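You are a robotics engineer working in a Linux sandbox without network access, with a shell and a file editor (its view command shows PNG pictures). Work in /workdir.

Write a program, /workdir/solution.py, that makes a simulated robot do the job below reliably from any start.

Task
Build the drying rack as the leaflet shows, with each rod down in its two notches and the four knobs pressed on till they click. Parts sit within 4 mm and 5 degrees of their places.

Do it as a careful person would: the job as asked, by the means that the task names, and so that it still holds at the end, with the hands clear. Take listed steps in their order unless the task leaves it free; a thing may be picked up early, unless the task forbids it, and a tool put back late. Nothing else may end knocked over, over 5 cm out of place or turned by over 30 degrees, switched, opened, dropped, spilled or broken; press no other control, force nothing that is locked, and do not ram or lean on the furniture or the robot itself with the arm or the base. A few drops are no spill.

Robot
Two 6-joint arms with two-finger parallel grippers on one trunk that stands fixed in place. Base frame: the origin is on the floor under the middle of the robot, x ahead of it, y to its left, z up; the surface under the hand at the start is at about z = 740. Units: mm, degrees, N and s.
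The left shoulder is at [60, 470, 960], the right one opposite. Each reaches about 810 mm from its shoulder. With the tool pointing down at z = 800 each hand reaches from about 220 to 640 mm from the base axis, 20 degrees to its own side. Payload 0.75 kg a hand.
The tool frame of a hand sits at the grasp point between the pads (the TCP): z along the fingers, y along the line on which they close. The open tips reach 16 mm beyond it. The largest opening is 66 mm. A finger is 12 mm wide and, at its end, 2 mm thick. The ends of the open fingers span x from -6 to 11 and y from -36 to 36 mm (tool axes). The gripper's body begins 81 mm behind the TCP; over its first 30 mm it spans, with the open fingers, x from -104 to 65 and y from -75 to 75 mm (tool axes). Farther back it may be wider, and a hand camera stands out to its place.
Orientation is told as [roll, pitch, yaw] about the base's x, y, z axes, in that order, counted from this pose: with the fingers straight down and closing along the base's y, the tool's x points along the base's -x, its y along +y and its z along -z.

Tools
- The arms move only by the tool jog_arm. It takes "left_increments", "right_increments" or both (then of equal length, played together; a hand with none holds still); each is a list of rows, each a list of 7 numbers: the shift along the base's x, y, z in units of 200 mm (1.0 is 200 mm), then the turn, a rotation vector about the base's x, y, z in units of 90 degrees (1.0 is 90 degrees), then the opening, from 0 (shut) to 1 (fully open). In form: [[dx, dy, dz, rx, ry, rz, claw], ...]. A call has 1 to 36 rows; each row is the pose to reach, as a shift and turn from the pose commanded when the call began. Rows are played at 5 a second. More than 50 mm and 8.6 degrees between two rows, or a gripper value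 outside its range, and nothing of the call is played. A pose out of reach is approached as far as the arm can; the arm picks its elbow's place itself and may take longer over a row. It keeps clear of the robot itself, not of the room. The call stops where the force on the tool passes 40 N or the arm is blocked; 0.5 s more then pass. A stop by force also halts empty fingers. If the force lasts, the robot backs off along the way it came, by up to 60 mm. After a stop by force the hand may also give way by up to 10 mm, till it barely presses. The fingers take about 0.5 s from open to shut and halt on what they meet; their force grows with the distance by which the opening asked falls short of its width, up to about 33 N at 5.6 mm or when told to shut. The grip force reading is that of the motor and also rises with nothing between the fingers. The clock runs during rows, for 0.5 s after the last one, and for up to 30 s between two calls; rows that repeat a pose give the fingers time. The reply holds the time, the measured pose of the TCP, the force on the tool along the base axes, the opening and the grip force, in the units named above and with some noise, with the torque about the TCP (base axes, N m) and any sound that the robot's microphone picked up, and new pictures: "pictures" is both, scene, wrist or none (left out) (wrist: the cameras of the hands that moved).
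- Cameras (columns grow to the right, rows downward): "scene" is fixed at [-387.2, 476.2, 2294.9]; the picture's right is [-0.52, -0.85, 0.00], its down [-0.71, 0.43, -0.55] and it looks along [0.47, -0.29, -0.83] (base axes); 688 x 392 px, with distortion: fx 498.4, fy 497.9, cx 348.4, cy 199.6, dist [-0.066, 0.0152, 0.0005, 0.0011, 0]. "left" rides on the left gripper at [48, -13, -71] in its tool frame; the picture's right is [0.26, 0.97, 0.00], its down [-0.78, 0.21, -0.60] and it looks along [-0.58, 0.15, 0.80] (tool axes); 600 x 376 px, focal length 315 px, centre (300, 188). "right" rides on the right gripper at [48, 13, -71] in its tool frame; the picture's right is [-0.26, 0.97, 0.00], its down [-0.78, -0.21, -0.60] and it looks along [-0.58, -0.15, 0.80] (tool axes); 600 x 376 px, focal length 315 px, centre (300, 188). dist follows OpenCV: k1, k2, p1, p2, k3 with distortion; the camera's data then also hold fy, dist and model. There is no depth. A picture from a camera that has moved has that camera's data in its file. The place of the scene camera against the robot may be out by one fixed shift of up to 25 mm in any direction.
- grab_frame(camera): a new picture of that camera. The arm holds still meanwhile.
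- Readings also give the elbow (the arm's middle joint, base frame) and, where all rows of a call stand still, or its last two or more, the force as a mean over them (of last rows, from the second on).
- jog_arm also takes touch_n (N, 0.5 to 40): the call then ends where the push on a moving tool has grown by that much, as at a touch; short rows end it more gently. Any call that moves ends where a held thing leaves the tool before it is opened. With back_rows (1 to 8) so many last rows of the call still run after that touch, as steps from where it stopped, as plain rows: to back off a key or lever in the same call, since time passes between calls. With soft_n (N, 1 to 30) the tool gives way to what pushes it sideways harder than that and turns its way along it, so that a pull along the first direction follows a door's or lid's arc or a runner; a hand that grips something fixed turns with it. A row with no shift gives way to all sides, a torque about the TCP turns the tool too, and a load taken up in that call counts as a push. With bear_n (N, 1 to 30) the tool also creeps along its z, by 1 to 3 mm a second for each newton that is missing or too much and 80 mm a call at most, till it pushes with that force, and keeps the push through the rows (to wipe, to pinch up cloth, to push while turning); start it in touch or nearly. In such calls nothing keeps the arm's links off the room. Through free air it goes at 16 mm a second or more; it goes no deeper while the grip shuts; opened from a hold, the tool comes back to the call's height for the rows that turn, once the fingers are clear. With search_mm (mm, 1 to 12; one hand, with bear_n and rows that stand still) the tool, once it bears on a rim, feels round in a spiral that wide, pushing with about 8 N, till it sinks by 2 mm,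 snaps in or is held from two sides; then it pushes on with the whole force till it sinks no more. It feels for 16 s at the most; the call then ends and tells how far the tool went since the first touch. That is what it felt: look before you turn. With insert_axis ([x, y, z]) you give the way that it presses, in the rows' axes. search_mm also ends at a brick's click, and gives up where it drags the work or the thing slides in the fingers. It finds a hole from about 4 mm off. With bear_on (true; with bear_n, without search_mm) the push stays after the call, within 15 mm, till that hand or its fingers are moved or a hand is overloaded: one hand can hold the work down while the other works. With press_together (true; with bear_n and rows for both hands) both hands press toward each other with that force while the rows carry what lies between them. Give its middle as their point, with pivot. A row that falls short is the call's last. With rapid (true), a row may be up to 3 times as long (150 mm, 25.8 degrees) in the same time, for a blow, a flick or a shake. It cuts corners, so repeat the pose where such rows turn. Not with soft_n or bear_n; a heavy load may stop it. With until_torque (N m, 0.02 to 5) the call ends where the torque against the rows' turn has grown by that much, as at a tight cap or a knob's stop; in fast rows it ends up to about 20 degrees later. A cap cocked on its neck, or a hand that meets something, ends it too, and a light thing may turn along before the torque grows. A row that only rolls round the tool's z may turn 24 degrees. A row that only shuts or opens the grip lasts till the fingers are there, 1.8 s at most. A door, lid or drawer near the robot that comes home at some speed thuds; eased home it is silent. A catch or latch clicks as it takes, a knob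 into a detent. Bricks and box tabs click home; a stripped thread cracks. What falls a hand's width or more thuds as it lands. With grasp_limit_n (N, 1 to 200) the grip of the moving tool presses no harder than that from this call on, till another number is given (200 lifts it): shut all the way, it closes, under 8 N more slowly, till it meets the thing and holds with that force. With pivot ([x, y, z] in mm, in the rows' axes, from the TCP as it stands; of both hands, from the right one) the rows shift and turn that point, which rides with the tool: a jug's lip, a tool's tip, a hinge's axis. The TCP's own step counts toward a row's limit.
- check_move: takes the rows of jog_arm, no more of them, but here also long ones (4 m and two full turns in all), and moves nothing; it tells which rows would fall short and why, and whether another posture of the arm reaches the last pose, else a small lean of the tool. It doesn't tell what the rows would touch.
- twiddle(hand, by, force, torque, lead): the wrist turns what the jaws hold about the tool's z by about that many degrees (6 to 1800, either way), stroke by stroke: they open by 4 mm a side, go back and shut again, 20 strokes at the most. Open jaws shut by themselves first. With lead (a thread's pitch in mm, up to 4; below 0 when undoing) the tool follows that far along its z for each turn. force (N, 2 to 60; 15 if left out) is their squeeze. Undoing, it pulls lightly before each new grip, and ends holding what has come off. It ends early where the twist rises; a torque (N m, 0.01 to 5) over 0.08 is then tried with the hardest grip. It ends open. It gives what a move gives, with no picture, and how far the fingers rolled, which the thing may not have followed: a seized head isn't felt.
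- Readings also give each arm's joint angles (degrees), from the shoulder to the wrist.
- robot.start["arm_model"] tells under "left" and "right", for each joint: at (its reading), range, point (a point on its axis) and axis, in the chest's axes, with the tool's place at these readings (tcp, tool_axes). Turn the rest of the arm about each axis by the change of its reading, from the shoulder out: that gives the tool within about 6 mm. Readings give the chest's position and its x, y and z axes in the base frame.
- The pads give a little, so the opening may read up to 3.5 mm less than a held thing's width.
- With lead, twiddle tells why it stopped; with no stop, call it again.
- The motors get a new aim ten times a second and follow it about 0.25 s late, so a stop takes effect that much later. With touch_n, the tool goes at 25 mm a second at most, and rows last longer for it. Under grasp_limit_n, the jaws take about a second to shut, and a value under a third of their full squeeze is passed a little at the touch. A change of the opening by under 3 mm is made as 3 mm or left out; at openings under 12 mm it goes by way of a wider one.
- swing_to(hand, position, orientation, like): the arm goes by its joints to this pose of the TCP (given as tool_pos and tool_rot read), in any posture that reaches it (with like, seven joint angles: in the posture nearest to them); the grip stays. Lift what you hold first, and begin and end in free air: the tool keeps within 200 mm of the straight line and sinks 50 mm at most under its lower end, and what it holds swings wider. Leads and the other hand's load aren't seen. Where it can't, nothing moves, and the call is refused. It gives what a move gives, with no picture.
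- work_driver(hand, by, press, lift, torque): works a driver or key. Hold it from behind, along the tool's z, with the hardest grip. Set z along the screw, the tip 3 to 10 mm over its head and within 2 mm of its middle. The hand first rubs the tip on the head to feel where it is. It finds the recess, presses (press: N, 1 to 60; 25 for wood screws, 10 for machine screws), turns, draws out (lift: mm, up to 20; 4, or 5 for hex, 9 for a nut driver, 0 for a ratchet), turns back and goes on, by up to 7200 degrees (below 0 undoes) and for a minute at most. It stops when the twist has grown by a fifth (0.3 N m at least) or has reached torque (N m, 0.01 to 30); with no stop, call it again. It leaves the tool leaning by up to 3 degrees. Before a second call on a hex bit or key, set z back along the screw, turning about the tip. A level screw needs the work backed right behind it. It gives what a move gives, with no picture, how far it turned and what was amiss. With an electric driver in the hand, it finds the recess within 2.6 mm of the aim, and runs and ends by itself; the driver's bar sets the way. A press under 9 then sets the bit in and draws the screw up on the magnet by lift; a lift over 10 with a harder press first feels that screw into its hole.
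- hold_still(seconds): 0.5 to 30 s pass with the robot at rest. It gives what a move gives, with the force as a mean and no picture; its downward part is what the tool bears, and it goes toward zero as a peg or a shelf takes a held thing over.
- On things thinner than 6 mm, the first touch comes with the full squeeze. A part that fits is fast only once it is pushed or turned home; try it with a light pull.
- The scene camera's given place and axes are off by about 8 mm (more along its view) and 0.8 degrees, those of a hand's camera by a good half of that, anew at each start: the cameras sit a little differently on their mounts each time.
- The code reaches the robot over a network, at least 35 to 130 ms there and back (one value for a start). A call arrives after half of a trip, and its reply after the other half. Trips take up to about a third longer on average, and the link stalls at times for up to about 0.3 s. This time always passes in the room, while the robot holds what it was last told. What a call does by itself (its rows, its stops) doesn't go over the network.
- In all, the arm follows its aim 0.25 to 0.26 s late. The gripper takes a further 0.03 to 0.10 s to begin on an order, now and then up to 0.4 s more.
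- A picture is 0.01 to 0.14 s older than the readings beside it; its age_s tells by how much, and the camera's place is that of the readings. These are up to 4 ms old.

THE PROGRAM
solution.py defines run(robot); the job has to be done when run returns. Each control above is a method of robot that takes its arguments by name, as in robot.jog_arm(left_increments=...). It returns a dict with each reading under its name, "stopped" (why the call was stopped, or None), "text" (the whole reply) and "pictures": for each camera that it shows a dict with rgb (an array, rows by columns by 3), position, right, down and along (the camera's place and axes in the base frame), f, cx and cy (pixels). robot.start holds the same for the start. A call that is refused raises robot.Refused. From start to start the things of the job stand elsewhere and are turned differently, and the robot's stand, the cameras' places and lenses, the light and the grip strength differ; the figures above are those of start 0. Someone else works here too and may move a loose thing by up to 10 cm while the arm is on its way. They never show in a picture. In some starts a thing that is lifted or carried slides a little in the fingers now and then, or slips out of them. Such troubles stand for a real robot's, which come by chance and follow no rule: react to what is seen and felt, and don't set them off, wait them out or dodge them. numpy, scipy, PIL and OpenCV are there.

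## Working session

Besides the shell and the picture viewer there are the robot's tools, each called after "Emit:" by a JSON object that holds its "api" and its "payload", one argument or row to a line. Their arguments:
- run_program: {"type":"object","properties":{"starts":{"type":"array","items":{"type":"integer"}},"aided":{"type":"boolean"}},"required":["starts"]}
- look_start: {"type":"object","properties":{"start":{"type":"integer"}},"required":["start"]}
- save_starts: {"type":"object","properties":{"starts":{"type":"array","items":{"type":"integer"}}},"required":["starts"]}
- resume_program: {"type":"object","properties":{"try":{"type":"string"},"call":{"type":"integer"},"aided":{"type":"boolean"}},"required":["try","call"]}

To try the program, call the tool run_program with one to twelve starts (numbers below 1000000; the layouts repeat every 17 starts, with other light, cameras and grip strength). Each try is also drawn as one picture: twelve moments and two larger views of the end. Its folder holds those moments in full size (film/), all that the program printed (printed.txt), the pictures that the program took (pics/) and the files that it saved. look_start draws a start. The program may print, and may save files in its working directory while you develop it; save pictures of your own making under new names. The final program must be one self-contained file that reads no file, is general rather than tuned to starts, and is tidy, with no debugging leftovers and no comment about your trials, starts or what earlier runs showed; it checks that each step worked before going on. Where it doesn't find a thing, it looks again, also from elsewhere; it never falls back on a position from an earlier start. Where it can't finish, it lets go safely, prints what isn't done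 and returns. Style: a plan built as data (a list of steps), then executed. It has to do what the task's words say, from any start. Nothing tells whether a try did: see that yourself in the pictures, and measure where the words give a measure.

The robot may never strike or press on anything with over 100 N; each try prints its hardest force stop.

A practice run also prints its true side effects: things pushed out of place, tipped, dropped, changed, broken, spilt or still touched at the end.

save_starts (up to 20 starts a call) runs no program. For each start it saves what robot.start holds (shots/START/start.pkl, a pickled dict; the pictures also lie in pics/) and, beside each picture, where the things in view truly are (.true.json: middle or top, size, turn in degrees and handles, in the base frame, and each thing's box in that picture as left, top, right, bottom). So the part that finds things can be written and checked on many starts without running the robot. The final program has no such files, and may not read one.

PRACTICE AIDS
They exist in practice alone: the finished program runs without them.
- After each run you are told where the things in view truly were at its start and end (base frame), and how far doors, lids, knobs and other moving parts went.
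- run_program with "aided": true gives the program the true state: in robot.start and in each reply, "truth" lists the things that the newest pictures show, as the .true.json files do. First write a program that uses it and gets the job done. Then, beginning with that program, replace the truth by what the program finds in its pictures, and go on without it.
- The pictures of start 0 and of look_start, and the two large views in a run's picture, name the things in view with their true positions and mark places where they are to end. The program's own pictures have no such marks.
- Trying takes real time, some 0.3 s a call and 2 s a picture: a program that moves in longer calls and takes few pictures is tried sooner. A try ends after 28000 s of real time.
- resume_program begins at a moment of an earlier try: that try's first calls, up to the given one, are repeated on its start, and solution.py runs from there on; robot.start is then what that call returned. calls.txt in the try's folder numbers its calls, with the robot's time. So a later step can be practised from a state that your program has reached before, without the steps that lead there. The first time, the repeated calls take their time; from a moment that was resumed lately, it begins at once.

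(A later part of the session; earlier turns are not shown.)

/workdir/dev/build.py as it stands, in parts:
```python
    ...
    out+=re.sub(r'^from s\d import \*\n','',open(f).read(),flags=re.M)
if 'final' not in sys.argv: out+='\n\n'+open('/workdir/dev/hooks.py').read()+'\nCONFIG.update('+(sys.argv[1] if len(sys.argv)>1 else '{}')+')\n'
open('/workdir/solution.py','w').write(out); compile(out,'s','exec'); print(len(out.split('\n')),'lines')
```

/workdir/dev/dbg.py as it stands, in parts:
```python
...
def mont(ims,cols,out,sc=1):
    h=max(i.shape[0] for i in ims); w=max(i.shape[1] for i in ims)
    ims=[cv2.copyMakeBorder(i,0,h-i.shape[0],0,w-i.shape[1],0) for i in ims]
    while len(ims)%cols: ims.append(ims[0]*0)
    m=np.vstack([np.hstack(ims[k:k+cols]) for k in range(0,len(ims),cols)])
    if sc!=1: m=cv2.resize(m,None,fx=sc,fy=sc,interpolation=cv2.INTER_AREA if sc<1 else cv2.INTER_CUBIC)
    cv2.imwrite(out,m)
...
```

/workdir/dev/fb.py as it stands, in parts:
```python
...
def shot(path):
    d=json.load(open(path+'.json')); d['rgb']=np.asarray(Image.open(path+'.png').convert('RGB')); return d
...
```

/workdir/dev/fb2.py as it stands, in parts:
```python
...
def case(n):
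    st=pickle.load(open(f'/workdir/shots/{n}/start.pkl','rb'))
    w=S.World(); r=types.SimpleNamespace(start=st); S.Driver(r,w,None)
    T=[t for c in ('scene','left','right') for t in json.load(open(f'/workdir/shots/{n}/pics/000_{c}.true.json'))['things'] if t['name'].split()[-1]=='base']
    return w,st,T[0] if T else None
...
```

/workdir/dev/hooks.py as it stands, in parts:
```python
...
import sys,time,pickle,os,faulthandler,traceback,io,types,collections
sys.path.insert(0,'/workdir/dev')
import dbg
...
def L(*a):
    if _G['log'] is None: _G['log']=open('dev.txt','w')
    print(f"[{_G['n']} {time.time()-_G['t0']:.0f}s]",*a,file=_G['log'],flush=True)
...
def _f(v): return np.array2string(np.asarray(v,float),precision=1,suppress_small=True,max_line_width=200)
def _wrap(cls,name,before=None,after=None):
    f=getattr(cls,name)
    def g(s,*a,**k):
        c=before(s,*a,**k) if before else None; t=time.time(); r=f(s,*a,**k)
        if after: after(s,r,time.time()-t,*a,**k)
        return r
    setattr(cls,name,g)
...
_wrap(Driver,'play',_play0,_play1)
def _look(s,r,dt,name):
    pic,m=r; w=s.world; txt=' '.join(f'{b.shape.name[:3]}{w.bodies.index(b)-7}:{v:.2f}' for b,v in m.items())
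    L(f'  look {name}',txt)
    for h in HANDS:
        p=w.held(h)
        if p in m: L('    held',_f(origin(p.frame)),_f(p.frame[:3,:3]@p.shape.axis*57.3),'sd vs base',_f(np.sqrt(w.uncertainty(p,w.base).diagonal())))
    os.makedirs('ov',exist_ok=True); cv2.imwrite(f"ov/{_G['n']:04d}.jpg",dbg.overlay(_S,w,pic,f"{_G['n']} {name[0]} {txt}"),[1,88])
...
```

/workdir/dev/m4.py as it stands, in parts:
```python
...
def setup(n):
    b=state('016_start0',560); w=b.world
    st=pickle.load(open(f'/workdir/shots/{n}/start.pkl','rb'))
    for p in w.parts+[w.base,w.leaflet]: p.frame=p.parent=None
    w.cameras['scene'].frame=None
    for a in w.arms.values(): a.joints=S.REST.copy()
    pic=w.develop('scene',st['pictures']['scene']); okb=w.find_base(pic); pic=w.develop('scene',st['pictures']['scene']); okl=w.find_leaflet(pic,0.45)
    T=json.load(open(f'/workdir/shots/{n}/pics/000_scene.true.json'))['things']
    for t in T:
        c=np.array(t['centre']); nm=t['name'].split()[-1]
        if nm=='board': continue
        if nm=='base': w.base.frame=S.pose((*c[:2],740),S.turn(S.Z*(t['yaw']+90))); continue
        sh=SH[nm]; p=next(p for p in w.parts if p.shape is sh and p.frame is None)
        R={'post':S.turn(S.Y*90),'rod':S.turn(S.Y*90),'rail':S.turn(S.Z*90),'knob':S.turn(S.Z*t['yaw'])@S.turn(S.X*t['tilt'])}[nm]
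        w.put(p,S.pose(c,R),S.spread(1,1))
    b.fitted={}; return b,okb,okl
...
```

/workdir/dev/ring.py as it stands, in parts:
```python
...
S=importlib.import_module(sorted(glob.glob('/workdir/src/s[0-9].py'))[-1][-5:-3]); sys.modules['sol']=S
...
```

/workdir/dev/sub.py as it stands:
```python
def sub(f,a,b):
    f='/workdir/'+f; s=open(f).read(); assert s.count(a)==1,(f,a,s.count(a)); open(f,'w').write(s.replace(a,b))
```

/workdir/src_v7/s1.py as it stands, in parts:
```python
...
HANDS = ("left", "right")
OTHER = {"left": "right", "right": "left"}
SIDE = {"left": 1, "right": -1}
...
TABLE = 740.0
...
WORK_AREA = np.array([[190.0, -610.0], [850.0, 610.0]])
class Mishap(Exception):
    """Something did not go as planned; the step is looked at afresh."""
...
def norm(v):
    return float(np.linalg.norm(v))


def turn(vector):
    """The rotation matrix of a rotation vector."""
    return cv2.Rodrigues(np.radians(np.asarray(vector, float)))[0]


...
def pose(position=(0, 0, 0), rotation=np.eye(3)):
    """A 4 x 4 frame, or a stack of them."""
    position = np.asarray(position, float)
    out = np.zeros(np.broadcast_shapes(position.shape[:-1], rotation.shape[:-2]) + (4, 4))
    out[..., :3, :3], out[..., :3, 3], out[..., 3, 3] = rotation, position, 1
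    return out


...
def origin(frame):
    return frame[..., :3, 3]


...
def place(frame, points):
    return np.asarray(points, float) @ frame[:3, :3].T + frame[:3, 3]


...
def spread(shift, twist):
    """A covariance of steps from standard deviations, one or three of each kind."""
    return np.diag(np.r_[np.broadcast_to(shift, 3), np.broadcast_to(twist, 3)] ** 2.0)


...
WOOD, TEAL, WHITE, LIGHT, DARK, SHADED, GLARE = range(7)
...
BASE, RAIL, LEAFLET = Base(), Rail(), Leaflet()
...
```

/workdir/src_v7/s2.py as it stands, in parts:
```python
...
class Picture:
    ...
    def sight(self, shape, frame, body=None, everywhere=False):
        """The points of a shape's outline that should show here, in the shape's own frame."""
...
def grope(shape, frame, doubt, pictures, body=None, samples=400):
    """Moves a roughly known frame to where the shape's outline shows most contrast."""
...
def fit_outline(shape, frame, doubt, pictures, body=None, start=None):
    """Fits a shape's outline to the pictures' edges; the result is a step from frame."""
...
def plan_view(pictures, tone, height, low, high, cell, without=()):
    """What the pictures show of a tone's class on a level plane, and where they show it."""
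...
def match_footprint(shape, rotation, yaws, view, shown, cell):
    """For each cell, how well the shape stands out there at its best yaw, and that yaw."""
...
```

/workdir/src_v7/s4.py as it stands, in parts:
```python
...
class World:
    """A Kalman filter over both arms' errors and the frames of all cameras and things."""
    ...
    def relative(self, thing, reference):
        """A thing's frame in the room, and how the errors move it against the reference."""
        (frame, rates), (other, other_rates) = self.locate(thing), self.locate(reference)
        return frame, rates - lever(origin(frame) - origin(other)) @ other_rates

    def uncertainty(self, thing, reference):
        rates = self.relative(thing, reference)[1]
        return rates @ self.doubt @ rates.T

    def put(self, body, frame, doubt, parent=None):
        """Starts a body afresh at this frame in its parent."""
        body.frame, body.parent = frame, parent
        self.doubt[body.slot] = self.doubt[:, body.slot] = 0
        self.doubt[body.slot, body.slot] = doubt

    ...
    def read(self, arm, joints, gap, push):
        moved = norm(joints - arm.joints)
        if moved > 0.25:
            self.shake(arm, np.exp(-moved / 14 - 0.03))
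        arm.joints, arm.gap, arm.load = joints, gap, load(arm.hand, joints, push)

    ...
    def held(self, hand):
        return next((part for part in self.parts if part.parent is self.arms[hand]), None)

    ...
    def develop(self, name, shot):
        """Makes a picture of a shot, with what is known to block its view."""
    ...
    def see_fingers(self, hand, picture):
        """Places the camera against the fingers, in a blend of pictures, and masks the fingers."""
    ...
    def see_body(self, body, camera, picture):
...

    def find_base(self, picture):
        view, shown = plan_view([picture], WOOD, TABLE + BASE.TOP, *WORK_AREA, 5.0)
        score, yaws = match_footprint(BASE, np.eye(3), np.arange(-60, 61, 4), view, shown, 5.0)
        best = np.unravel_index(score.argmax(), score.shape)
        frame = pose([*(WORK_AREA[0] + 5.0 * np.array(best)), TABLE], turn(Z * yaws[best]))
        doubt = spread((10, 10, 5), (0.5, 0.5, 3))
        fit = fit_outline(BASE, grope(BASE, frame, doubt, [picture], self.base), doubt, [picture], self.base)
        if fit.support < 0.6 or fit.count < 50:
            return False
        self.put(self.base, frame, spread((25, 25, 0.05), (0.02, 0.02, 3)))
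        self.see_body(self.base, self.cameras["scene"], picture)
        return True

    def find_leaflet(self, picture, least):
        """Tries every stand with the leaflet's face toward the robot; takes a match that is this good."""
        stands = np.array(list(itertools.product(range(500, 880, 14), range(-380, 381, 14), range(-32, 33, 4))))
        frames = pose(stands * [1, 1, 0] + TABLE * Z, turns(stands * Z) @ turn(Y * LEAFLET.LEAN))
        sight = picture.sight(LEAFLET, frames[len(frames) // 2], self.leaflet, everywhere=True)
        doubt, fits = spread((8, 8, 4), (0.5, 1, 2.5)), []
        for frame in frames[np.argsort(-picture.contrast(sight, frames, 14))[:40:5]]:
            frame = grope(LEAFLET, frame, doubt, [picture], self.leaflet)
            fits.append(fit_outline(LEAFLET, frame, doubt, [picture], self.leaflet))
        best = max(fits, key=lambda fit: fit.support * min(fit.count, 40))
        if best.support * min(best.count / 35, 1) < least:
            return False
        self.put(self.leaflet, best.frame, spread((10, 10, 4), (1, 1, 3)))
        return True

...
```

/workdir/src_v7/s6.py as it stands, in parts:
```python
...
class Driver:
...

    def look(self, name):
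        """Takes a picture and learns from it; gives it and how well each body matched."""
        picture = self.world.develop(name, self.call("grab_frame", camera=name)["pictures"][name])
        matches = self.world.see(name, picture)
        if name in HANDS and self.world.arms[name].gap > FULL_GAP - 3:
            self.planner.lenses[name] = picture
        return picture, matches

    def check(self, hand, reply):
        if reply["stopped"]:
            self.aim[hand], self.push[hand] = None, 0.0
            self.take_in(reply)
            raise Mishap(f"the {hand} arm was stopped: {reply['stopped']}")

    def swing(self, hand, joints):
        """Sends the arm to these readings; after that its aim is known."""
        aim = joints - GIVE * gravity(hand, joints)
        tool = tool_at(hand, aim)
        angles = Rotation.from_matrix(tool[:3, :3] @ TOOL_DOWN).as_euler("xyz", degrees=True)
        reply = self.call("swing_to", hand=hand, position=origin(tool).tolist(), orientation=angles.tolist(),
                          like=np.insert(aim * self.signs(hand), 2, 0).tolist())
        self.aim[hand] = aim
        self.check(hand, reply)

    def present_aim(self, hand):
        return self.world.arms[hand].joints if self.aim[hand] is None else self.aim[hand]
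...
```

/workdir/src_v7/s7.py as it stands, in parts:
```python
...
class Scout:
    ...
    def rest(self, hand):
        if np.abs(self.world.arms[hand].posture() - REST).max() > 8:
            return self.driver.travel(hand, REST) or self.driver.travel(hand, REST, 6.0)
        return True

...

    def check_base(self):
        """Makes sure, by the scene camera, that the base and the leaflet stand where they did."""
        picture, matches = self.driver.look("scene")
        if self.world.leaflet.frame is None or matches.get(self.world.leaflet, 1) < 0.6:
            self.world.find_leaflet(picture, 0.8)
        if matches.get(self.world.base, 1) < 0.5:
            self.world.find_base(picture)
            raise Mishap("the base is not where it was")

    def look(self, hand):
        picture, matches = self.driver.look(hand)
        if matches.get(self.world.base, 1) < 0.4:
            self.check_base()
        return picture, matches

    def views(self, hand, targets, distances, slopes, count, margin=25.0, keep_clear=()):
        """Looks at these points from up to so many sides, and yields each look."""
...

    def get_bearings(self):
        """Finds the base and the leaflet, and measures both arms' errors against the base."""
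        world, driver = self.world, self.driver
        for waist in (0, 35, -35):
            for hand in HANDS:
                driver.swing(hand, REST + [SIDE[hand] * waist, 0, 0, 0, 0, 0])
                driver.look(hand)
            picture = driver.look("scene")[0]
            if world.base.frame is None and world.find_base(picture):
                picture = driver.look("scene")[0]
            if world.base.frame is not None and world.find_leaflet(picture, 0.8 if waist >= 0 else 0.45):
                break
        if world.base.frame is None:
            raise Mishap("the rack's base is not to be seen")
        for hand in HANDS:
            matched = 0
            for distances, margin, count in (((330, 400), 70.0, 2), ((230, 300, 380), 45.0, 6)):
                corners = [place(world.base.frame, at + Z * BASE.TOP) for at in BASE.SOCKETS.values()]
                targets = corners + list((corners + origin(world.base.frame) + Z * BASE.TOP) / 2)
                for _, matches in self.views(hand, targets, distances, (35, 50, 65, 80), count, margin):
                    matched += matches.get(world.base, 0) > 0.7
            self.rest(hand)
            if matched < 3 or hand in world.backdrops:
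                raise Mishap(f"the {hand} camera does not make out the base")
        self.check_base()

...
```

```bash
cd /workdir && cat > /tmp/ed.py <<'E'
import sys; sys.path.insert(0,'/workdir/dev')
from sub import sub
s=open('/workdir/src/s4.py').read()
a=s.index('    def find_base(self, picture):'); b=s.index('    def find_leaflet')
s=s[:a]+'''    def find_base(self, name, picture):
        """Tries the base's outline wherever a picture shows something like its wooden frame."""
        view, shown = plan_view([picture], WOOD, TABLE + BASE.TOP, *WORK_AREA, 5.0)
        score, yaws = match_footprint(BASE, np.eye(3), np.arange(-60, 61, 4), view, shown, 5.0)
        tops = np.argwhere(score >= cv2.dilate(score, np.ones((15, 15))))
        doubt = spread(15, 3) if name in HANDS else spread((10, 10, 5), (0.5, 0.5, 3))
        for i, j in tops[np.argsort(-score[tuple(tops.T)])[:6]]:
            frame = pose([*(WORK_AREA[0] + 5.0 * np.array([i, j])), TABLE], turn(Z * yaws[i, j]))
            fit = fit_outline(BASE, grope(BASE, frame, doubt, [picture], self.base), doubt, [picture], self.base)
            if fit.support > 0.6 and fit.count >= 50:
                self.put(self.base, frame, spread((25, 25, 0.05), (0.02, 0.02, 3)))
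                self.see_body(self.base, self.cameras[name], picture)
                self.base.astray = False
                return True
        return False

'''+s[b:]
open('/workdir/src/s4.py','w').write(s)
sub('src/s4.py','''    def uncertainty(self, thing, reference):
        rates = self.relative(thing, reference)[1]
        return rates @ self.doubt @ rates.T

''','')
sub('dev/hooks.py','def _look(s,r,dt,name):','''def _unc(w,thing,reference):
    rates=w.relative(thing,reference)[1]; return rates@w.doubt@rates.T
World.uncertainty=_unc
_wrap(World,'find_base',None,lambda s,r,dt,name,p: L(f' FIND_BASE {name} {r} {dt:.1f}s',r and _f(origin(s.base.frame))))
def _look(s,r,dt,name):''')
sub('src/s7.py','''    def check_base(self):
        """Makes sure, by the scene camera, that the base and the leaflet stand where they did."""
        picture, matches = self.driver.look("scene")
        if self.world.leaflet.frame is None or matches.get(self.world.leaflet, 1) < 0.6:
            self.world.find_leaflet(picture, 0.8)
        if matches.get(self.world.base, 1) < 0.5:
            self.world.find_base(picture)
            raise Mishap("the base is not where it was")

    def look(self, hand):
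        picture, matches = self.driver.look(hand)
        if matches.get(self.world.base, 1) < 0.4:
            self.check_base()
        return picture, matches
''','''    def look(self, name):
        """Takes a picture; a base that does not match in it is looked for."""
        base = self.world.base
        picture, matches = self.driver.look(name)
        if base in matches:
            base.astray = matches[base] < (0.4 if name in HANDS else 0.5)
        if base.astray and name in HANDS:
            self.look("scene")
        if base.astray and self.world.find_base(name, picture):
            raise Mishap("the base is not where it was")
        return picture, matches

    def check_base(self):
        """Makes sure that the base and the leaflet stand where they did; in doubt, a hand looks too."""
        world = self.world
        picture, matches = self.look("scene")
        if world.leaflet.frame is None or matches.get(world.leaflet, 1) < 0.6:
            world.find_leaflet(picture, 0.8)
        for hand in HANDS:
            if world.base.astray and not world.held(hand):
                self.view_base(hand, (330, 400), (65, 80), 2, 70.0)
                self.rest(hand)
        if world.base.astray:
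            raise Mishap("the rack's base is not to be seen")
''')
sub('src/s7.py','''    def get_bearings(self):''','''    def view_base(self, hand, distances, slopes, count, margin):
        """Looks at the base from so many sides; tells how often it matched."""
        base = self.world.base
        targets = place(base.frame, [at * share + Z * BASE.TOP for at in BASE.SOCKETS.values() for share in (1, 0.5)])
        return sum(matches.get(base, 0) > 0.7
                   for _, matches in self.views(hand, targets, distances, slopes, count, margin))

    def seek_base(self):
        """Looks for the base with the hands' cameras, from high above the table."""
        found = False
        for y, hand in itertools.product((0, 200), HANDS):
            targets = [(400 + dx, SIDE[hand] * y + dy, TABLE) for dx in (-100, 0, 100) for dy in (-130, 0, 130)]
            self.rest(OTHER[hand])
            found = any(self.world.find_base(hand, picture)
                        for picture, _ in self.views(hand, targets, (420, 460), (75, 85), 2, 70.0))
            self.rest(hand)
            if found:
                break
        return found

    def get_bearings(self):''')
sub('src/s7.py','''            if world.base.frame is None and world.find_base(picture):
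''','''            if world.base.frame is None and (world.find_base("scene", picture) or waist < 0 and self.seek_base()):
''')
sub('src/s7.py','''            matched = 0
            for distances, margin, count in (((330, 400), 70.0, 2), ((230, 300, 380), 45.0, 6)):
                corners = [place(world.base.frame, at + Z * BASE.TOP) for at in BASE.SOCKETS.values()]
                targets = corners + list((corners + origin(world.base.frame) + Z * BASE.TOP) / 2)
                for _, matches in self.views(hand, targets, distances, (35, 50, 65, 80), count, margin):
                    matched += matches.get(world.base, 0) > 0.7
''','''            matched = sum(self.view_base(hand, distances, (35, 50, 65, 80), count, margin)
                          for distances, count, margin in (((330, 400), 2, 70.0), ((230, 300, 380), 6, 45.0)))
''')
sub('src/s7.py','''        found = False
        for y, hand''','''        for y, hand''')
sub('src/s7.py','''            if found:
                break
        return found
''','''            if found:
                return True
        return False
''')
E
python3 /tmp/ed.py && sed -i 's/w.find_base(pic)/w.find_base("scene",pic)/' dev/m4.py && cat > dev/fb5.py <<'E'
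from fb2 import *
def two(n):
    out=f'{n:>4}'
    for name in ('scene','left','right'):
        w,st,t=case(n); c=np.array(t['centre'][:2])
        pic=w.develop(name,st['pictures'][name])
        if name!='scene': w.see_fingers(name,pic)
        log=[]; f0=S.fit_outline; import s4
        def f(*a,**k):
            r=f0(*a,**k); log.append((r.support,r.count,S.norm(S.origin(r.frame)[:2]-c))); return r
        s4.fit_outline=f; t0=time.time(); ok=w.find_base(name,pic); s4.fit_outline=f0
        cnt=len(pic.sight(S.BASE,S.pose((*c,740),S.turn(S.Z*(t['yaw']+90))),w.base).tone)
        false=max([l[0] for l in log if l[2]>70 and l[1]>=50],default=0)
        out+=f' |{name[0]} vis{cnt:4d} '+(f'OK d{S.norm(S.origin(w.base.frame)[:2]-c):3.0f} s{log[-1][0]:.2f}' if ok else f'--      s{max([l[0] for l in log if l[2]<70],default=0):.2f}')+f' F{false:.2f}'
    return out
if __name__=='__main__':
    ns=sorted(int(n) for n in os.listdir('/workdir/shots') if n.isdigit())
    with mp.Pool(2) as p: print('\n'.join(p.map(two,ns)))
    for k,waist in (('005',0),('010',35),('016',-35)):
        w=S.World()
        for h,a in w.arms.items(): a.joints=S.REST+[S.SIDE[h]*waist,0,0,0,0,0]
        t0=time.time(); ok=w.find_base('scene',w.develop('scene',shot(f'/workdir/runs/025_start500/pics/{k}_scene'))); print(k,ok,ok and S.origin(w.base.frame),time.time()-t0)
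E
python3 dev/fb5.py
```

```text
   0 |s vis 174 OK d 20 s0.93 F0.00 |l vis   4 --      s0.00 F0.30 |r vis 118 OK d  9 s0.94 F0.00
   1 |s vis  76 OK d  2 s0.99 F0.00 |l vis   4 --      s0.00 F0.26 |r vis 169 OK d  3 s0.96 F0.00
   2 |s vis 202 OK d 13 s0.98 F0.00 |l vis  13 --      s0.72 F0.26 |r vis  95 OK d 15 s0.97 F0.00
   3 |s vis 150 OK d  5 s0.99 F0.00 |l vis   3 OK d333 s0.34 F0.62 |r vis  89 OK d  1 s0.92 F0.00
   4 |s vis 205 OK d 11 s0.98 F0.00 |l vis   3 --      s0.00 F0.32 |r vis 128 OK d  8 s0.95 F0.00
   5 |s vis  95 OK d 16 s0.78 F0.00 |l vis   3 --      s0.00 F0.31 |r vis 134 OK d 14 s0.95 F0.00
   6 |s vis 120 OK d  5 s0.95 F0.00 |l vis  14 --      s1.00 F0.41 |r vis  55 OK d  3 s0.98 F0.00
   7 |s vis  74 OK d  9 s0.89 F0.26 |l vis   0 --      s0.00 F0.53 |r vis  83 OK d  8 s0.94 F0.00
   8 |s vis 159 OK d 14 s0.99 F0.00 |l vis   5 --      s0.00 F0.20 |r vis 137 OK d 13 s0.96 F0.00
   9 |s vis 139 OK d 21 s0.99 F0.00 |l vis  10 --      s1.00 F0.39 |r vis  67 OK d 12 s0.89 F0.00
  10 |s vis  91 OK d 25 s0.97 F0.37 |l vis   7 --      s1.00 F0.49 |r vis  47 --      s1.00 F0.39
  11 |s vis 140 OK d  4 s0.99 F0.00 |l vis  17 --      s0.00 F0.24 |r vis  70 OK d  8 s0.98 F0.00
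  12 |s vis 123 OK d 14 s0.98 F0.00 |l vis   3 --      s0.00 F0.48 |r vis  85 OK d 11 s0.99 F0.00
  13 |s vis 162 OK d 17 s1.00 F0.00 |l vis   3 --      s0.00 F0.48 |r vis  90 OK d  4 s0.98 F0.00
  14 |s vis  82 OK d  7 s0.95 F0.00 |l vis   4 --      s0.56 F0.38 |r vis  88 OK d  2 s0.94 F0.00
  15 |s vis 218 OK d 12 s0.98 F0.00 |l vis   8 --      s1.00 F0.35 |r vis 161 OK d 14 s0.97 F0.00
  16 |s vis 205 OK d 11 s0.99 F0.00 |l vis  14 --      s0.00 F0.24 |r vis 159 OK d 13 s0.97 F0.00
 500 |s vis  96 OK d 25 s1.00 F0.24 |l vis  42 --      s0.00 F0.26 |r vis  58 OK d  7 s0.95 F0.00
 517 |s vis  83 OK d 27 s0.98 F0.00 |l vis   3 --      s0.00 F0.29 |r vis  85 OK d  8 s0.98 F0.00
 520 |s vis 159 OK d  5 s0.99 F0.00 |l vis  29 --      s0.00 F0.50 |r vis  71 OK d  6 s0.99 F0.00
 521 |s vis 112 OK d 32 s0.93 F0.00 |l vis   3 --      s1.00 F0.31 |r vis 119 OK d  3 s0.95 F0.00
 522 |s vis 155 OK d 12 s0.97 F0.00 |l vis   4 --      s0.00 F0.43 |r vis  86 OK d  3 s1.00 F0.00
 523 |s vis 204 OK d 10 s0.98 F0.00 |l vis   3 --      s0.00 F0.41 |r vis 132 OK d  6 s0.95 F0.00
 524 |s vis  89 OK d 12 s1.00 F0.00 |l vis   9 --      s0.82 F0.38 |r vis 131 OK d  7 s0.91 F0.00
 525 |s vis 164 OK d  6 s0.98 F0.00 |l vis   4 --      s0.00 F0.47 |r vis 172 OK d  1 s0.96 F0.00
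 526 |s vis  76 OK d  5 s1.00 F0.00 |l vis   2 --      s0.00 F0.24 |r vis 155 OK d  8 s0.94 F0.00
 527 |s vis 214 OK d 13 s0.97 F0.00 |l vis  14 --      s0.00 F0.17 |r vis 118 OK d  5 s0.92 F0.00
 528 |s vis 156 OK d 10 s0.98 F0.00 |l vis   2 --      s0.00 F0.24 |r vis 107 OK d  4 s1.00 F0.00
 529 |s vis 111 OK d  8 s0.95 F0.00 |l vis  10 --      s0.81 F0.28 |r vis 116 OK d 13 s0.97 F0.00
 530 |s vis 112 OK d  5 s0.97 F0.00 |l vis   3 --      s0.00 F0.50 |r vis 140 OK d  4 s0.97 F0.00
 531 |s vis 140 OK d  1 s0.99 F0.00 |l vis   2 --      s0.00 F0.34 |r vis 119 OK d 11 s0.97 F0.00
 532 |s vis  90 OK d  8 s0.88 F0.00 |l vis   3 --      s0.00 F0.29 |r vis 116 OK d 11 s0.91 F0.00
 533 |s vis 159 OK d 21 s1.00 F0.00 |l vis  44 --      s0.00 F0.49 |r vis  82 OK d  3 s0.94 F0.00
 534 |s vis  47 --      s0.00 F0.30 |l vis  31 --      s0.00 F0.52 |r vis  54 OK d  8 s0.95 F0.00
 551 |s vis 218 OK d 16 s0.98 F0.00 |l vis   4 --      s0.00 F0.41 |r vis  78 OK d  4 s0.90 F0.00
 568 |s vis 166 OK d 25 s1.00 F0.00 |l vis   3 --      s0.00 F0.33 |r vis  88 OK d  1 s0.93 F0.00
 585 |s vis   1 --      s0.00 F0.27 |l vis  38 --      s0.00 F0.42 |r vis  85 OK d  4 s0.99 F0.00
005 False False 0.802422046661377
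010 True [368.22 -70.52 740.  ] 0.5677778720855713
016 True [359.18 -65.97 740.  ] 0.5658817291259766
```

```bash
cd /workdir && sed -i 's/if fit.support > 0.6 and fit.count >= 50:/if fit.support > 0.7 and fit.count >= 50:/' src/s4.py && cat dev/build.py dev/p.sh && python3 dev/build.py "{'last':1,'code':'''
_fb=World.find_base
if int(abs(robot_id))%2==0 or True: World.find_base=lambda s,n,p: n!='scene' and _fb(s,n,p)
'''.replace('int(abs(robot_id))%2==0 or True','True')}" && tail -n 22 solution.py | head -3; grep -n "^CONFIG" solution.py
```

```text
# python3 build.py [final] : concatenates src/s*.py (+ dev hooks) into solution.py
import sys,re,glob
out=''
for f in sorted(glob.glob('/workdir/src/s[0-9].py')):
    out+=re.sub(r'^from s\d import \*\n','',open(f).read(),flags=re.M)
if 'final' not in sys.argv: out+='\n\n'+open('/workdir/dev/hooks.py').read()+'\nCONFIG.update('+(sys.argv[1] if len(sys.argv)>1 else '{}')+')\n'
open('/workdir/solution.py','w').write(out); compile(out,'s','exec'); print(len(out.split('\n')),'lines')
#!/bin/bash
awk -v a=$2 -v b=$3 '{n=substr($1,2)+0} /^\[/ && n>=a && n<=b' /workdir/runs/$1/dev.txt | cut -c1-${4:-130}
2634 lines
Builder.carry_out=_carry
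_run=run
def run(robot):
2465:CONFIG={'last':None,'resume':None,'limit':3000}
2630:CONFIG.update({'last':1,'code':'''
```

Emit:
{"api": "run_program", "payload": {
  "starts": [500,504,520,568]
}}

```text
start 500: the program ran to its end; ended at 203 s after 93 calls; force stops 0; side effects: none; picture: runs/027_start500/film.png
truly, at the start (base frame, mm): rack base middle [370.0, -89.0, 760.0], turned -89.0 degrees; rack post middle [305.0, 299.0, 756.0], turned -90.0 degrees; rack post middle [305.0, 249.0, 756.0], turned -90.0 degrees; rack post middle [305.0, 199.0, 756.0], turned -90.0 degrees; rack post middle [305.0, 149.0, 756.0], turned -90.0 degrees; notched rail middle [435.0, 225.0, 758.0], turned 0.0 degrees; notched rail middle [483.0, 225.0, 758.0], turned 0.0 degrees; drying rod middle [375.0, -288.0, 754.0], turned -90.0 degrees; drying rod middle [375.0, -332.0, 754.0], turned -90.0 degrees; drying rod middle [375.0, -376.0, 754.0], turned -90.0 degrees; drying rod middle [375.0, -420.0, 754.0], turned -90.0 degrees; drying rod middle [375.0, -464.0, 754.0], turned -90.0 degrees; post knob middle [619.0, 327.0, 750.0], turned 65.0 degrees; post knob middle [608.0, 243.0, 750.0], turned 109.0 degrees; post knob middle [566.0, 249.0, 750.0], turned 6.0 degrees; post knob middle [535.0, 315.0, 758.0], turned -154.0 degrees
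truly, at the end (base frame, mm): rack base middle [370.0, -89.0, 760.0], turned -89.0 degrees; rack post middle [305.0, 299.0, 756.0], turned -90.0 degrees; rack post middle [305.0, 249.0, 756.0], turned -90.0 degrees; rack post middle [305.0, 199.0, 756.0], turned -90.0 degrees; rack post middle [305.0, 149.0, 756.0], turned -90.0 degrees; notched rail middle [435.0, 225.0, 758.0], turned 0.0 degrees; notched rail middle [483.0, 225.0, 758.0], turned 0.0 degrees; drying rod middle [375.0, -288.0, 754.0], turned -90.0 degrees; drying rod middle [375.0, -332.0, 754.0], turned -90.0 degrees; drying rod middle [375.0, -376.0, 754.0], turned -90.0 degrees; drying rod middle [375.0, -420.0, 754.0], turned -90.0 degrees; drying rod middle [375.0, -464.0, 754.0], turned -90.0 degrees; post knob middle [619.0, 327.0, 750.0], turned 65.0 degrees; post knob middle [608.0, 243.0, 750.0], turned 109.0 degrees; post knob middle [566.0, 249.0, 750.0], turned 6.0 degrees; post knob middle [535.0, 315.0, 758.0], turned -154.0 degrees
s not None and PLAN.index(st)>CONFIG['last']: raise SystemError('last step')
                                                                     ^^^^^^^^^^^^^^^^^^^^^^^^^^^^^^
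SystemError: last step

calls 93 real 218 robot 177 sim 203.4

start 504: the program ran to its end; ended at 202 s after 93 calls; force stops 0; side effects: none; picture: runs/027_start504/film.png
truly, at the start (base frame, mm): rack base middle [377.0, 18.0, 760.0], turned -90.0 degrees; rack post middle [305.0, 399.0, 756.0], turned -90.0 degrees; rack post middle [305.0, 349.0, 756.0], turned -90.0 degrees; rack post middle [305.0, 299.0, 756.0], turned -90.0 degrees; rack post middle [305.0, 249.0, 756.0], turned -90.0 degrees; notched rail middle [435.0, 325.0, 758.0], turned 0.0 degrees; notched rail middle [483.0, 325.0, 758.0], turned 0.0 degrees; drying rod middle [375.0, -188.0, 754.0], turned -90.0 degrees; drying rod middle [375.0, -232.0, 754.0], turned -90.0 degrees; drying rod middle [375.0, -276.0, 754.0], turned -90.0 degrees; drying rod middle [375.0, -320.0, 754.0], turned -90.0 degrees; drying rod middle [375.0, -364.0, 754.0], turned -90.0 degrees; post knob middle [562.0, 435.0, 751.0], turned -102.0 degrees; post knob middle [530.0, 350.0, 758.0], turned -90.0 degrees; post knob middle [580.0, 373.0, 750.0], turned -64.0 degrees; post knob middle [665.0, 267.0, 750.0], turned 119.0 degrees
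truly, at the end (base frame, mm): rack base middle [377.0, 18.0, 760.0], turned -90.0 degrees; rack post middle [305.0, 399.0, 756.0], turned -90.0 degrees; rack post middle [305.0, 349.0, 756.0], turned -90.0 degrees; rack post middle [305.0, 299.0, 756.0], turned -90.0 degrees; rack post middle [305.0, 249.0, 756.0], turned -90.0 degrees; notched rail middle [435.0, 325.0, 758.0], turned 0.0 degrees; notched rail middle [483.0, 325.0, 758.0], turned 0.0 degrees; drying rod middle [375.0, -188.0, 754.0], turned -90.0 degrees; drying rod middle [375.0, -232.0, 754.0], turned -90.0 degrees; drying rod middle [375.0, -276.0, 754.0], turned -90.0 degrees; drying rod middle [375.0, -320.0, 754.0], turned -90.0 degrees; drying rod middle [375.0, -364.0, 754.0], turned -90.0 degrees; post knob middle [562.0, 435.0, 751.0], turned -102.0 degrees; post knob middle [530.0, 350.0, 758.0], turned -90.0 degrees; post knob middle [580.0, 373.0, 750.0], turned -64.0 degrees; post knob middle [665.0, 267.0, 750.0], turned 119.0 degrees
s not None and PLAN.index(st)>CONFIG['last']: raise SystemError('last step')
                                                                     ^^^^^^^^^^^^^^^^^^^^^^^^^^^^^^
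SystemError: last step

calls 93 real 220 robot 179 sim 201.6

start 520: the program ran to its end; ended at 195 s after 94 calls; force stops 0; side effects: none; picture: runs/027_start520/film.png
truly, at the start (base frame, mm): rack base middle [343.0, -45.0, 760.0], turned -90.0 degrees; rack post middle [305.0, 349.0, 756.0], turned -90.0 degrees; rack post middle [305.0, 299.0, 756.0], turned -90.0 degrees; rack post middle [305.0, 249.0, 756.0], turned -90.0 degrees; rack post middle [305.0, 199.0, 756.0], turned -90.0 degrees; notched rail middle [435.0, 275.0, 758.0], turned 0.0 degrees; notched rail middle [483.0, 275.0, 758.0], turned 0.0 degrees; drying rod middle [375.0, -238.0, 754.0], turned -90.0 degrees; drying rod middle [375.0, -282.0, 754.0], turned -90.0 degrees; drying rod middle [375.0, -326.0, 754.0], turned -90.0 degrees; drying rod middle [375.0, -370.0, 754.0], turned -90.0 degrees; drying rod middle [375.0, -414.0, 754.0], turned -90.0 degrees; post knob middle [660.0, 264.0, 750.0], turned -134.0 degrees; post knob middle [590.0, 213.0, 750.0], turned 166.0 degrees; post knob middle [640.0, 355.0, 750.0], turned -35.0 degrees; post knob middle [530.0, 200.0, 758.0], turned -90.0 degrees
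truly, at the end (base frame, mm): rack base middle [343.0, -45.0, 760.0], turned -90.0 degrees; rack post middle [305.0, 349.0, 756.0], turned -90.0 degrees; rack post middle [305.0, 299.0, 756.0], turned -90.0 degrees; rack post middle [305.0, 249.0, 756.0], turned -90.0 degrees; rack post middle [305.0, 199.0, 756.0], turned -90.0 degrees; notched rail middle [435.0, 275.0, 758.0], turned 0.0 degrees; notched rail middle [483.0, 275.0, 758.0], turned 0.0 degrees; drying rod middle [375.0, -238.0, 754.0], turned -90.0 degrees; drying rod middle [375.0, -282.0, 754.0], turned -90.0 degrees; drying rod middle [375.0, -326.0, 754.0], turned -90.0 degrees; drying rod middle [375.0, -370.0, 754.0], turned -90.0 degrees; drying rod middle [375.0, -414.0, 754.0], turned -90.0 degrees; post knob middle [660.0, 264.0, 750.0], turned -134.0 degrees; post knob middle [590.0, 213.0, 750.0], turned 166.0 degrees; post knob middle [640.0, 355.0, 750.0], turned -35.0 degrees; post knob middle [530.0, 200.0, 758.0], turned -90.0 degrees
s not None and PLAN.index(st)>CONFIG['last']: raise SystemError('last step')
                                                                     ^^^^^^^^^^^^^^^^^^^^^^^^^^^^^^
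SystemError: last step

calls 94 real 211 robot 168 sim 195.4

start 568: the program ran to its end; ended at 196 s after 94 calls; force stops 0; side effects: none; picture: runs/027_start568/film.png
truly, at the start (base frame, mm): rack base middle [370.0, -90.0, 760.0], turned -89.0 degrees; rack post middle [305.0, 299.0, 756.0], turned -90.0 degrees; rack post middle [305.0, 249.0, 756.0], turned -90.0 degrees; rack post middle [305.0, 199.0, 756.0], turned -90.0 degrees; rack post middle [305.0, 149.0, 756.0], turned -90.0 degrees; notched rail middle [435.0, 225.0, 758.0], turned 0.0 degrees; notched rail middle [483.0, 225.0, 758.0], turned 0.0 degrees; drying rod middle [375.0, -288.0, 754.0], turned -90.0 degrees; drying rod middle [375.0, -332.0, 754.0], turned -90.0 degrees; drying rod middle [375.0, -376.0, 754.0], turned -90.0 degrees; drying rod middle [375.0, -420.0, 754.0], turned -90.0 degrees; drying rod middle [375.0, -464.0, 754.0], turned -90.0 degrees; post knob middle [619.0, 327.0, 750.0], turned 65.0 degrees; post knob middle [608.0, 242.0, 750.0], turned 109.0 degrees; post knob middle [566.0, 248.0, 750.0], turned 6.0 degrees; post knob middle [535.0, 315.0, 758.0], turned -154.0 degrees
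truly, at the end (base frame, mm): rack base middle [370.0, -90.0, 760.0], turned -89.0 degrees; rack post middle [305.0, 299.0, 756.0], turned -90.0 degrees; rack post middle [305.0, 249.0, 756.0], turned -90.0 degrees; rack post middle [305.0, 199.0, 756.0], turned -90.0 degrees; rack post middle [305.0, 149.0, 756.0], turned -90.0 degrees; notched rail middle [435.0, 225.0, 758.0], turned 0.0 degrees; notched rail middle [483.0, 225.0, 758.0], turned 0.0 degrees; drying rod middle [375.0, -288.0, 754.0], turned -90.0 degrees; drying rod middle [375.0, -332.0, 754.0], turned -90.0 degrees; drying rod middle [375.0, -376.0, 754.0], turned -90.0 degrees; drying rod middle [375.0, -420.0, 754.0], turned -90.0 degrees; drying rod middle [375.0, -464.0, 754.0], turned -90.0 degrees; post knob middle [619.0, 327.0, 750.0], turned 65.0 degrees; post knob middle [608.0, 242.0, 750.0], turned 109.0 degrees; post knob middle [566.0, 248.0, 750.0], turned 6.0 degrees; post knob middle [535.0, 315.0, 758.0], turned -154.0 degrees
s not None and PLAN.index(st)>CONFIG['last']: raise SystemError('last step')
                                                                     ^^^^^^^^^^^^^^^^^^^^^^^^^^^^^^
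SystemError: last step

calls 94 real 201 robot 165 sim 195.7
```

```bash
cd /workdir && for s in 500 504 520 568; do echo == $s; grep -E "FIND_BASE|MISHAP|STEP|look scene|found" runs/027_start$s/dev.txt | cut -c1-170; done; echo; dev/p.sh 027_start504 15 34 150; ls runs/025_start504; cat runs/025_start504/printed.txt
```

```text
== 500
[0 0s] STEP 0 get bearings base False sim 0 robot 0s
[5 6s]   look scene 
[10 11s]   look scene 
[15 17s]   look scene 
[18 24s]  FIND_BASE left True 0.4s [358.5 -79.9 740. ]
[20 27s]   look scene bas-2:1.00
[55 110s]   look scene bas-2:1.00 lea-1:1.00
[55 110s] STEP 1 find the parts base [372.2 -91.1 740. ] sim 117 robot 107s
[73 167s]  found 29.7s | rail 0.97 [487.8 222.5 756.1] [ 0.1 10.  -0.2] | rail 0.96 [438.9 223.4 757.5] [ 0.1 10.  -0.1] | post 0.96 [309.3 247.4 751.4] [10.   0.   0.4] 
[92 212s]  found 5.8s | rod 0.97 [ 373.9 -465.   755.7] [10.  -0.1  0. ] | rod 0.97 [ 375.2 -289.3  755.2] [10.  -0.1  0. ] | rod 0.96 [ 374.9 -333.3  755.2] [10.  -0.1  
[93 218s] STEP 2 fit the post at (1, -1) base [371.7 -91.2 740. ] sim 203 robot 177s
== 504
[0 0s] STEP 0 get bearings base False sim 0 robot 0s
[5 6s]   look scene 
[10 11s]   look scene 
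[15 17s]   look scene 
[18 22s]  FIND_BASE left True 0.4s [363.1  30.  740. ]
[20 26s]   look scene bas-2:0.95
[55 113s]   look scene bas-2:0.94 lea-1:1.00
[55 113s] STEP 1 find the parts base [376.2  13.8 740. ] sim 119 robot 109s
[73 166s]  found 30.1s | post 0.97 [307.3 245.4 752.9] [10.  -0.1  0. ] | post 0.97 [308.5 345.9 753.4] [10.  -0.1  0. ] | rail 0.97 [438.3 321.4 758.5] [ 0.1 10.   0.2] 
[92 213s]  found 5.7s | rod 0.97 [ 372.  -235.3  754.7] [10.  -0.1 -0. ] | rod 0.97 [ 371.  -323.3  754.5] [10.  -0.1 -0.1] | rod 0.97 [ 371.5 -279.3  754.5] [10.  -0.1 -
[93 220s] STEP 2 fit the post at (1, -1) base [376.2  13.6 740. ] sim 202 robot 179s
== 520
[0 0s] STEP 0 get bearings base False sim 0 robot 0s
[5 5s]   look scene 
[10 10s]   look scene 
[15 15s]   look scene 
[18 21s]  FIND_BASE left True 0.4s [342.3 -31.8 740. ]
[20 25s]   look scene 
[56 104s]   look scene lea-1:1.00
[56 104s] STEP 1 find the parts base [343.3 -42.8 740. ] sim 112 robot 100s
[74 158s]  found 32.8s | rail 0.98 [488.8 278.4 756.8] [ 0.1 10.   0.1] | post 0.97 [311.2 353.9 756.6] [10.  -0.   0.1] | post 0.96 [310.2 204.5 757.1] [10.  -0.   0.2] 
[93 204s]  found 5.4s | rod 0.97 [ 377.2 -234.1  752.5] [10.  -0.1  0.1] | rod 0.97 [ 376.5 -323.1  753.3] [10.  -0.  -0.1] | rod 0.97 [ 376.6 -279.   753.7] [10.  -0.  -
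[94 211s] STEP 2 fit the post at (1, -1) base [345.6 -41.3 740. ] sim 195 robot 168s
== 568
[0 0s] STEP 0 get bearings base False sim 0 robot 0s
[5 5s]   look scene 
[10 10s]   look scene 
[15 15s]   look scene 
[18 21s]  FIND_BASE left True 0.4s [362.9 -82.2 740. ]
[20 25s]   look scene bas-2:0.76
[55 101s]   look scene bas-2:1.00 lea-1:1.00
[55 101s] STEP 1 find the parts base [371.8 -91.1 740. ] sim 110 robot 97s
[73 148s]  found 25.1s | rail 0.97 [438.5 222.8 759.2] [ 0.1 10.   0.1] | rail 0.97 [487.1 222.3 758.7] [ 0.  10.   0.1] | post 0.95 [309.2 297.8 755.6] [10.  -0.1  0.3] 
[93 195s]  found 5.6s | rod 0.97 [ 374.1 -464.8  754. ] [10.  -0.1  0. ] | rod 0.97 [ 374.9 -288.6  753.8] [10.  -0.1  0. ] | rod 0.97 [ 374.6 -332.7  753.7] [10.  -0.1  
[94 201s] STEP 2 fit the post at (1, -1) base [371.4 -90.9 740. ] sim 196 robot 165s

[15 17s]   look scene 
[16 19s]   jog r 7r [ 331.7 -472.2 1094.3] F [-0.5  0.8 -2. ] gap 65.9 
[16 19s]  travel right True [  0. -28. 112.   0.  78.   0.] err [-0.5 -0.  -0.   0.   0.  -0.5] 1.4s
[17 21s]   jog l 12r [ 399.   100.2 1060.9] F [-3.3  2.4 -1.7] gap 65.9 
[17 21s]  travel left True [-35.9  27.8  55.3 -30.6  95.2 -55.4] err [ 0.1 -0.4  0.8  0.  -0.3  0.5] 2.0s
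[18 22s]   look left 
[18 22s]  FIND_BASE left True 0.4s [363.1  30.  740. ]
[19 25s]   jog l 14r [ 333.6  469.9 1093.5] F [ 3.5 -0.2  1.1] gap 65.9 
[19 25s]  travel left True [  0. -28. 112.   0.  78.   0.] err [ 0.1  0.4 -0.1 -0.2 -0.2  0.1] 2.6s
[20 26s]   look scene bas-2:0.95
[21 29s]   jog l 15r [295.9 199.2 912.7] F [ 1.5 -0.7  1.3] gap 65.9 
[21 29s]  travel left True [-38.9  -6.7 135.3 -42.3  28.3  49.4] err [ 0.1  0.3 -0.2  0.5 -0.1 -0.2] 2.5s
[22 30s]   look left bas-2:0.99
[23 34s]   jog l 25r [499.3 146.4 941.9] F [-5.7  1.8 -0.7] gap 65.9 
[23 34s]  travel left True [-18.9  46.7  56.8 -55.   91.2 -98.1] err [-0.  -0.2  0.2  0.1 -0.3  0.3] 3.7s
[24 35s]   look left bas-2:0.97
[25 38s]   jog l 16r [382.4 130.6 850. ] F [ 2.7 -1.6 -1.7] gap 65.9 
[25 38s]  travel left True [ -34.8   20.2  123.8 -104.2   29.2 -129.8] err [-0.1  0.2 -0.2 -0.3 -0.3  0. ] 2.9s
[26 39s]   look left bas-2:0.97
[27 45s]   jog l 36r [209.4  15.6 899.3] F [-0.5  3.9  0.6] gap 65.9 
[27 45s]  travel left True [-84.9  29.1  86.1  35.7  70.1 -79.9] err [-0.1 -0.1 -0.  -0.1  0.1  0.2] 5.7s
[28 46s]   look left bas-2:0.97 lea-1:0.98
[29 49s]   jog l 18r [360.1 -28.5 899.3] F [-4.1  5.5  0.1] gap 65.9 
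[29 49s]  travel left True [ -61.9   53.5   35.3    8.2   89.6 -149.2] err [ 0.1 -0.3  0.6 -0.  -0.2 -0. ] 3.3s
[30 50s]   look left bas-2:0.99
[31 54s]   jog l 23r [251.  122.9 898.2] F [ 0.9 -3.4 -0.7] gap 65.9 
[31 54s]  travel left True [-71.3   2.5 127.1  42.6  30.3 -45.8] err [ 0.2  0.3 -0.2 -0.2  0.1  0.2] 3.8s
[32 55s]   look left bas-2:0.97 lea-1:0.93
[33 59s]   jog l 25r [451.7  52.7 883.6] F [-4.7  3.8  0. ] gap 65.9 
[33 59s]  travel left True [-37.9  49.8  49.2 153.1 -81.4  -7.7] err [ 0.1 -0.3  0.3 -0.1  0.1  0. ] 4.0s
[34 60s]   look left bas-2:0.96
calls.txt
film
film.png
pics
printed.txt
solution.py
Trying again to get bearings: the base is not where it was
The rack is built.
```

```bash
cd /workdir && head -40 runs/025_start504/calls.txt | cut -c1-110 | grep -n "scene" ; ls runs/025_start504/pics | grep scene.png | head -8; python3 -c "
import sys,glob; sys.path.insert(0,'dev')
import dbg,cv2
fs=sorted(glob.glob('runs/025_start504/pics/*_scene.png'))
fs=fs[:5]+fs[-1:]
ims=[]
for f in fs:
    im=cv2.imread(f); cv2.putText(im,f[-14:],(4,24),0,.8,(0,255,255),2); ims.append(im)
dbg.mont(ims,2,'pics/ov.png',1)"
```

```text
000_scene.png
005_scene.png
006_scene.png
017_scene.png
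019_scene.png
024_scene.png
070_scene.png
122_scene.png
```

View /workdir/pics/ov.png

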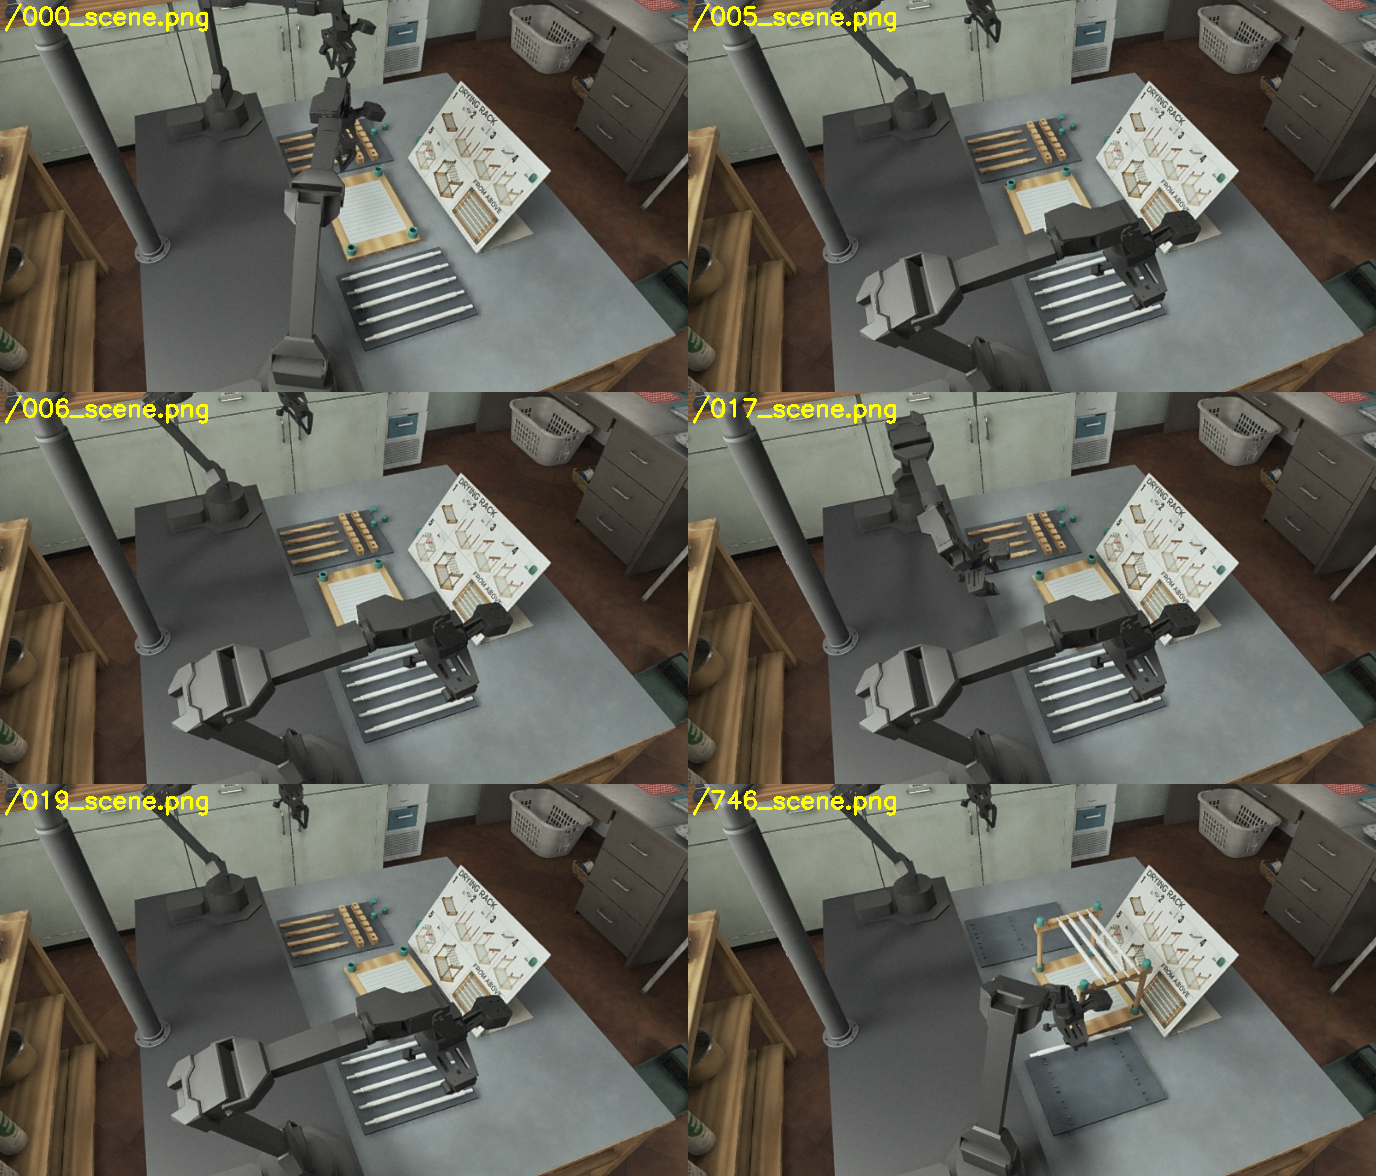

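```bash
cd /workdir && ls runs/027_start504/state*; tail -n 2 runs/027_start504/calls.txt | cut -c1-100; python3 dev/build.py "{'last':4,'resume':'/workdir/runs/027_start504/state93.pkl'}"
```

```text
runs/027_start504/state0.pkl
runs/027_start504/state55.pkl
runs/027_start504/state93.pkl
92 191.9 s grab_frame
93 201.6 s jog_arm
2631 lines
```

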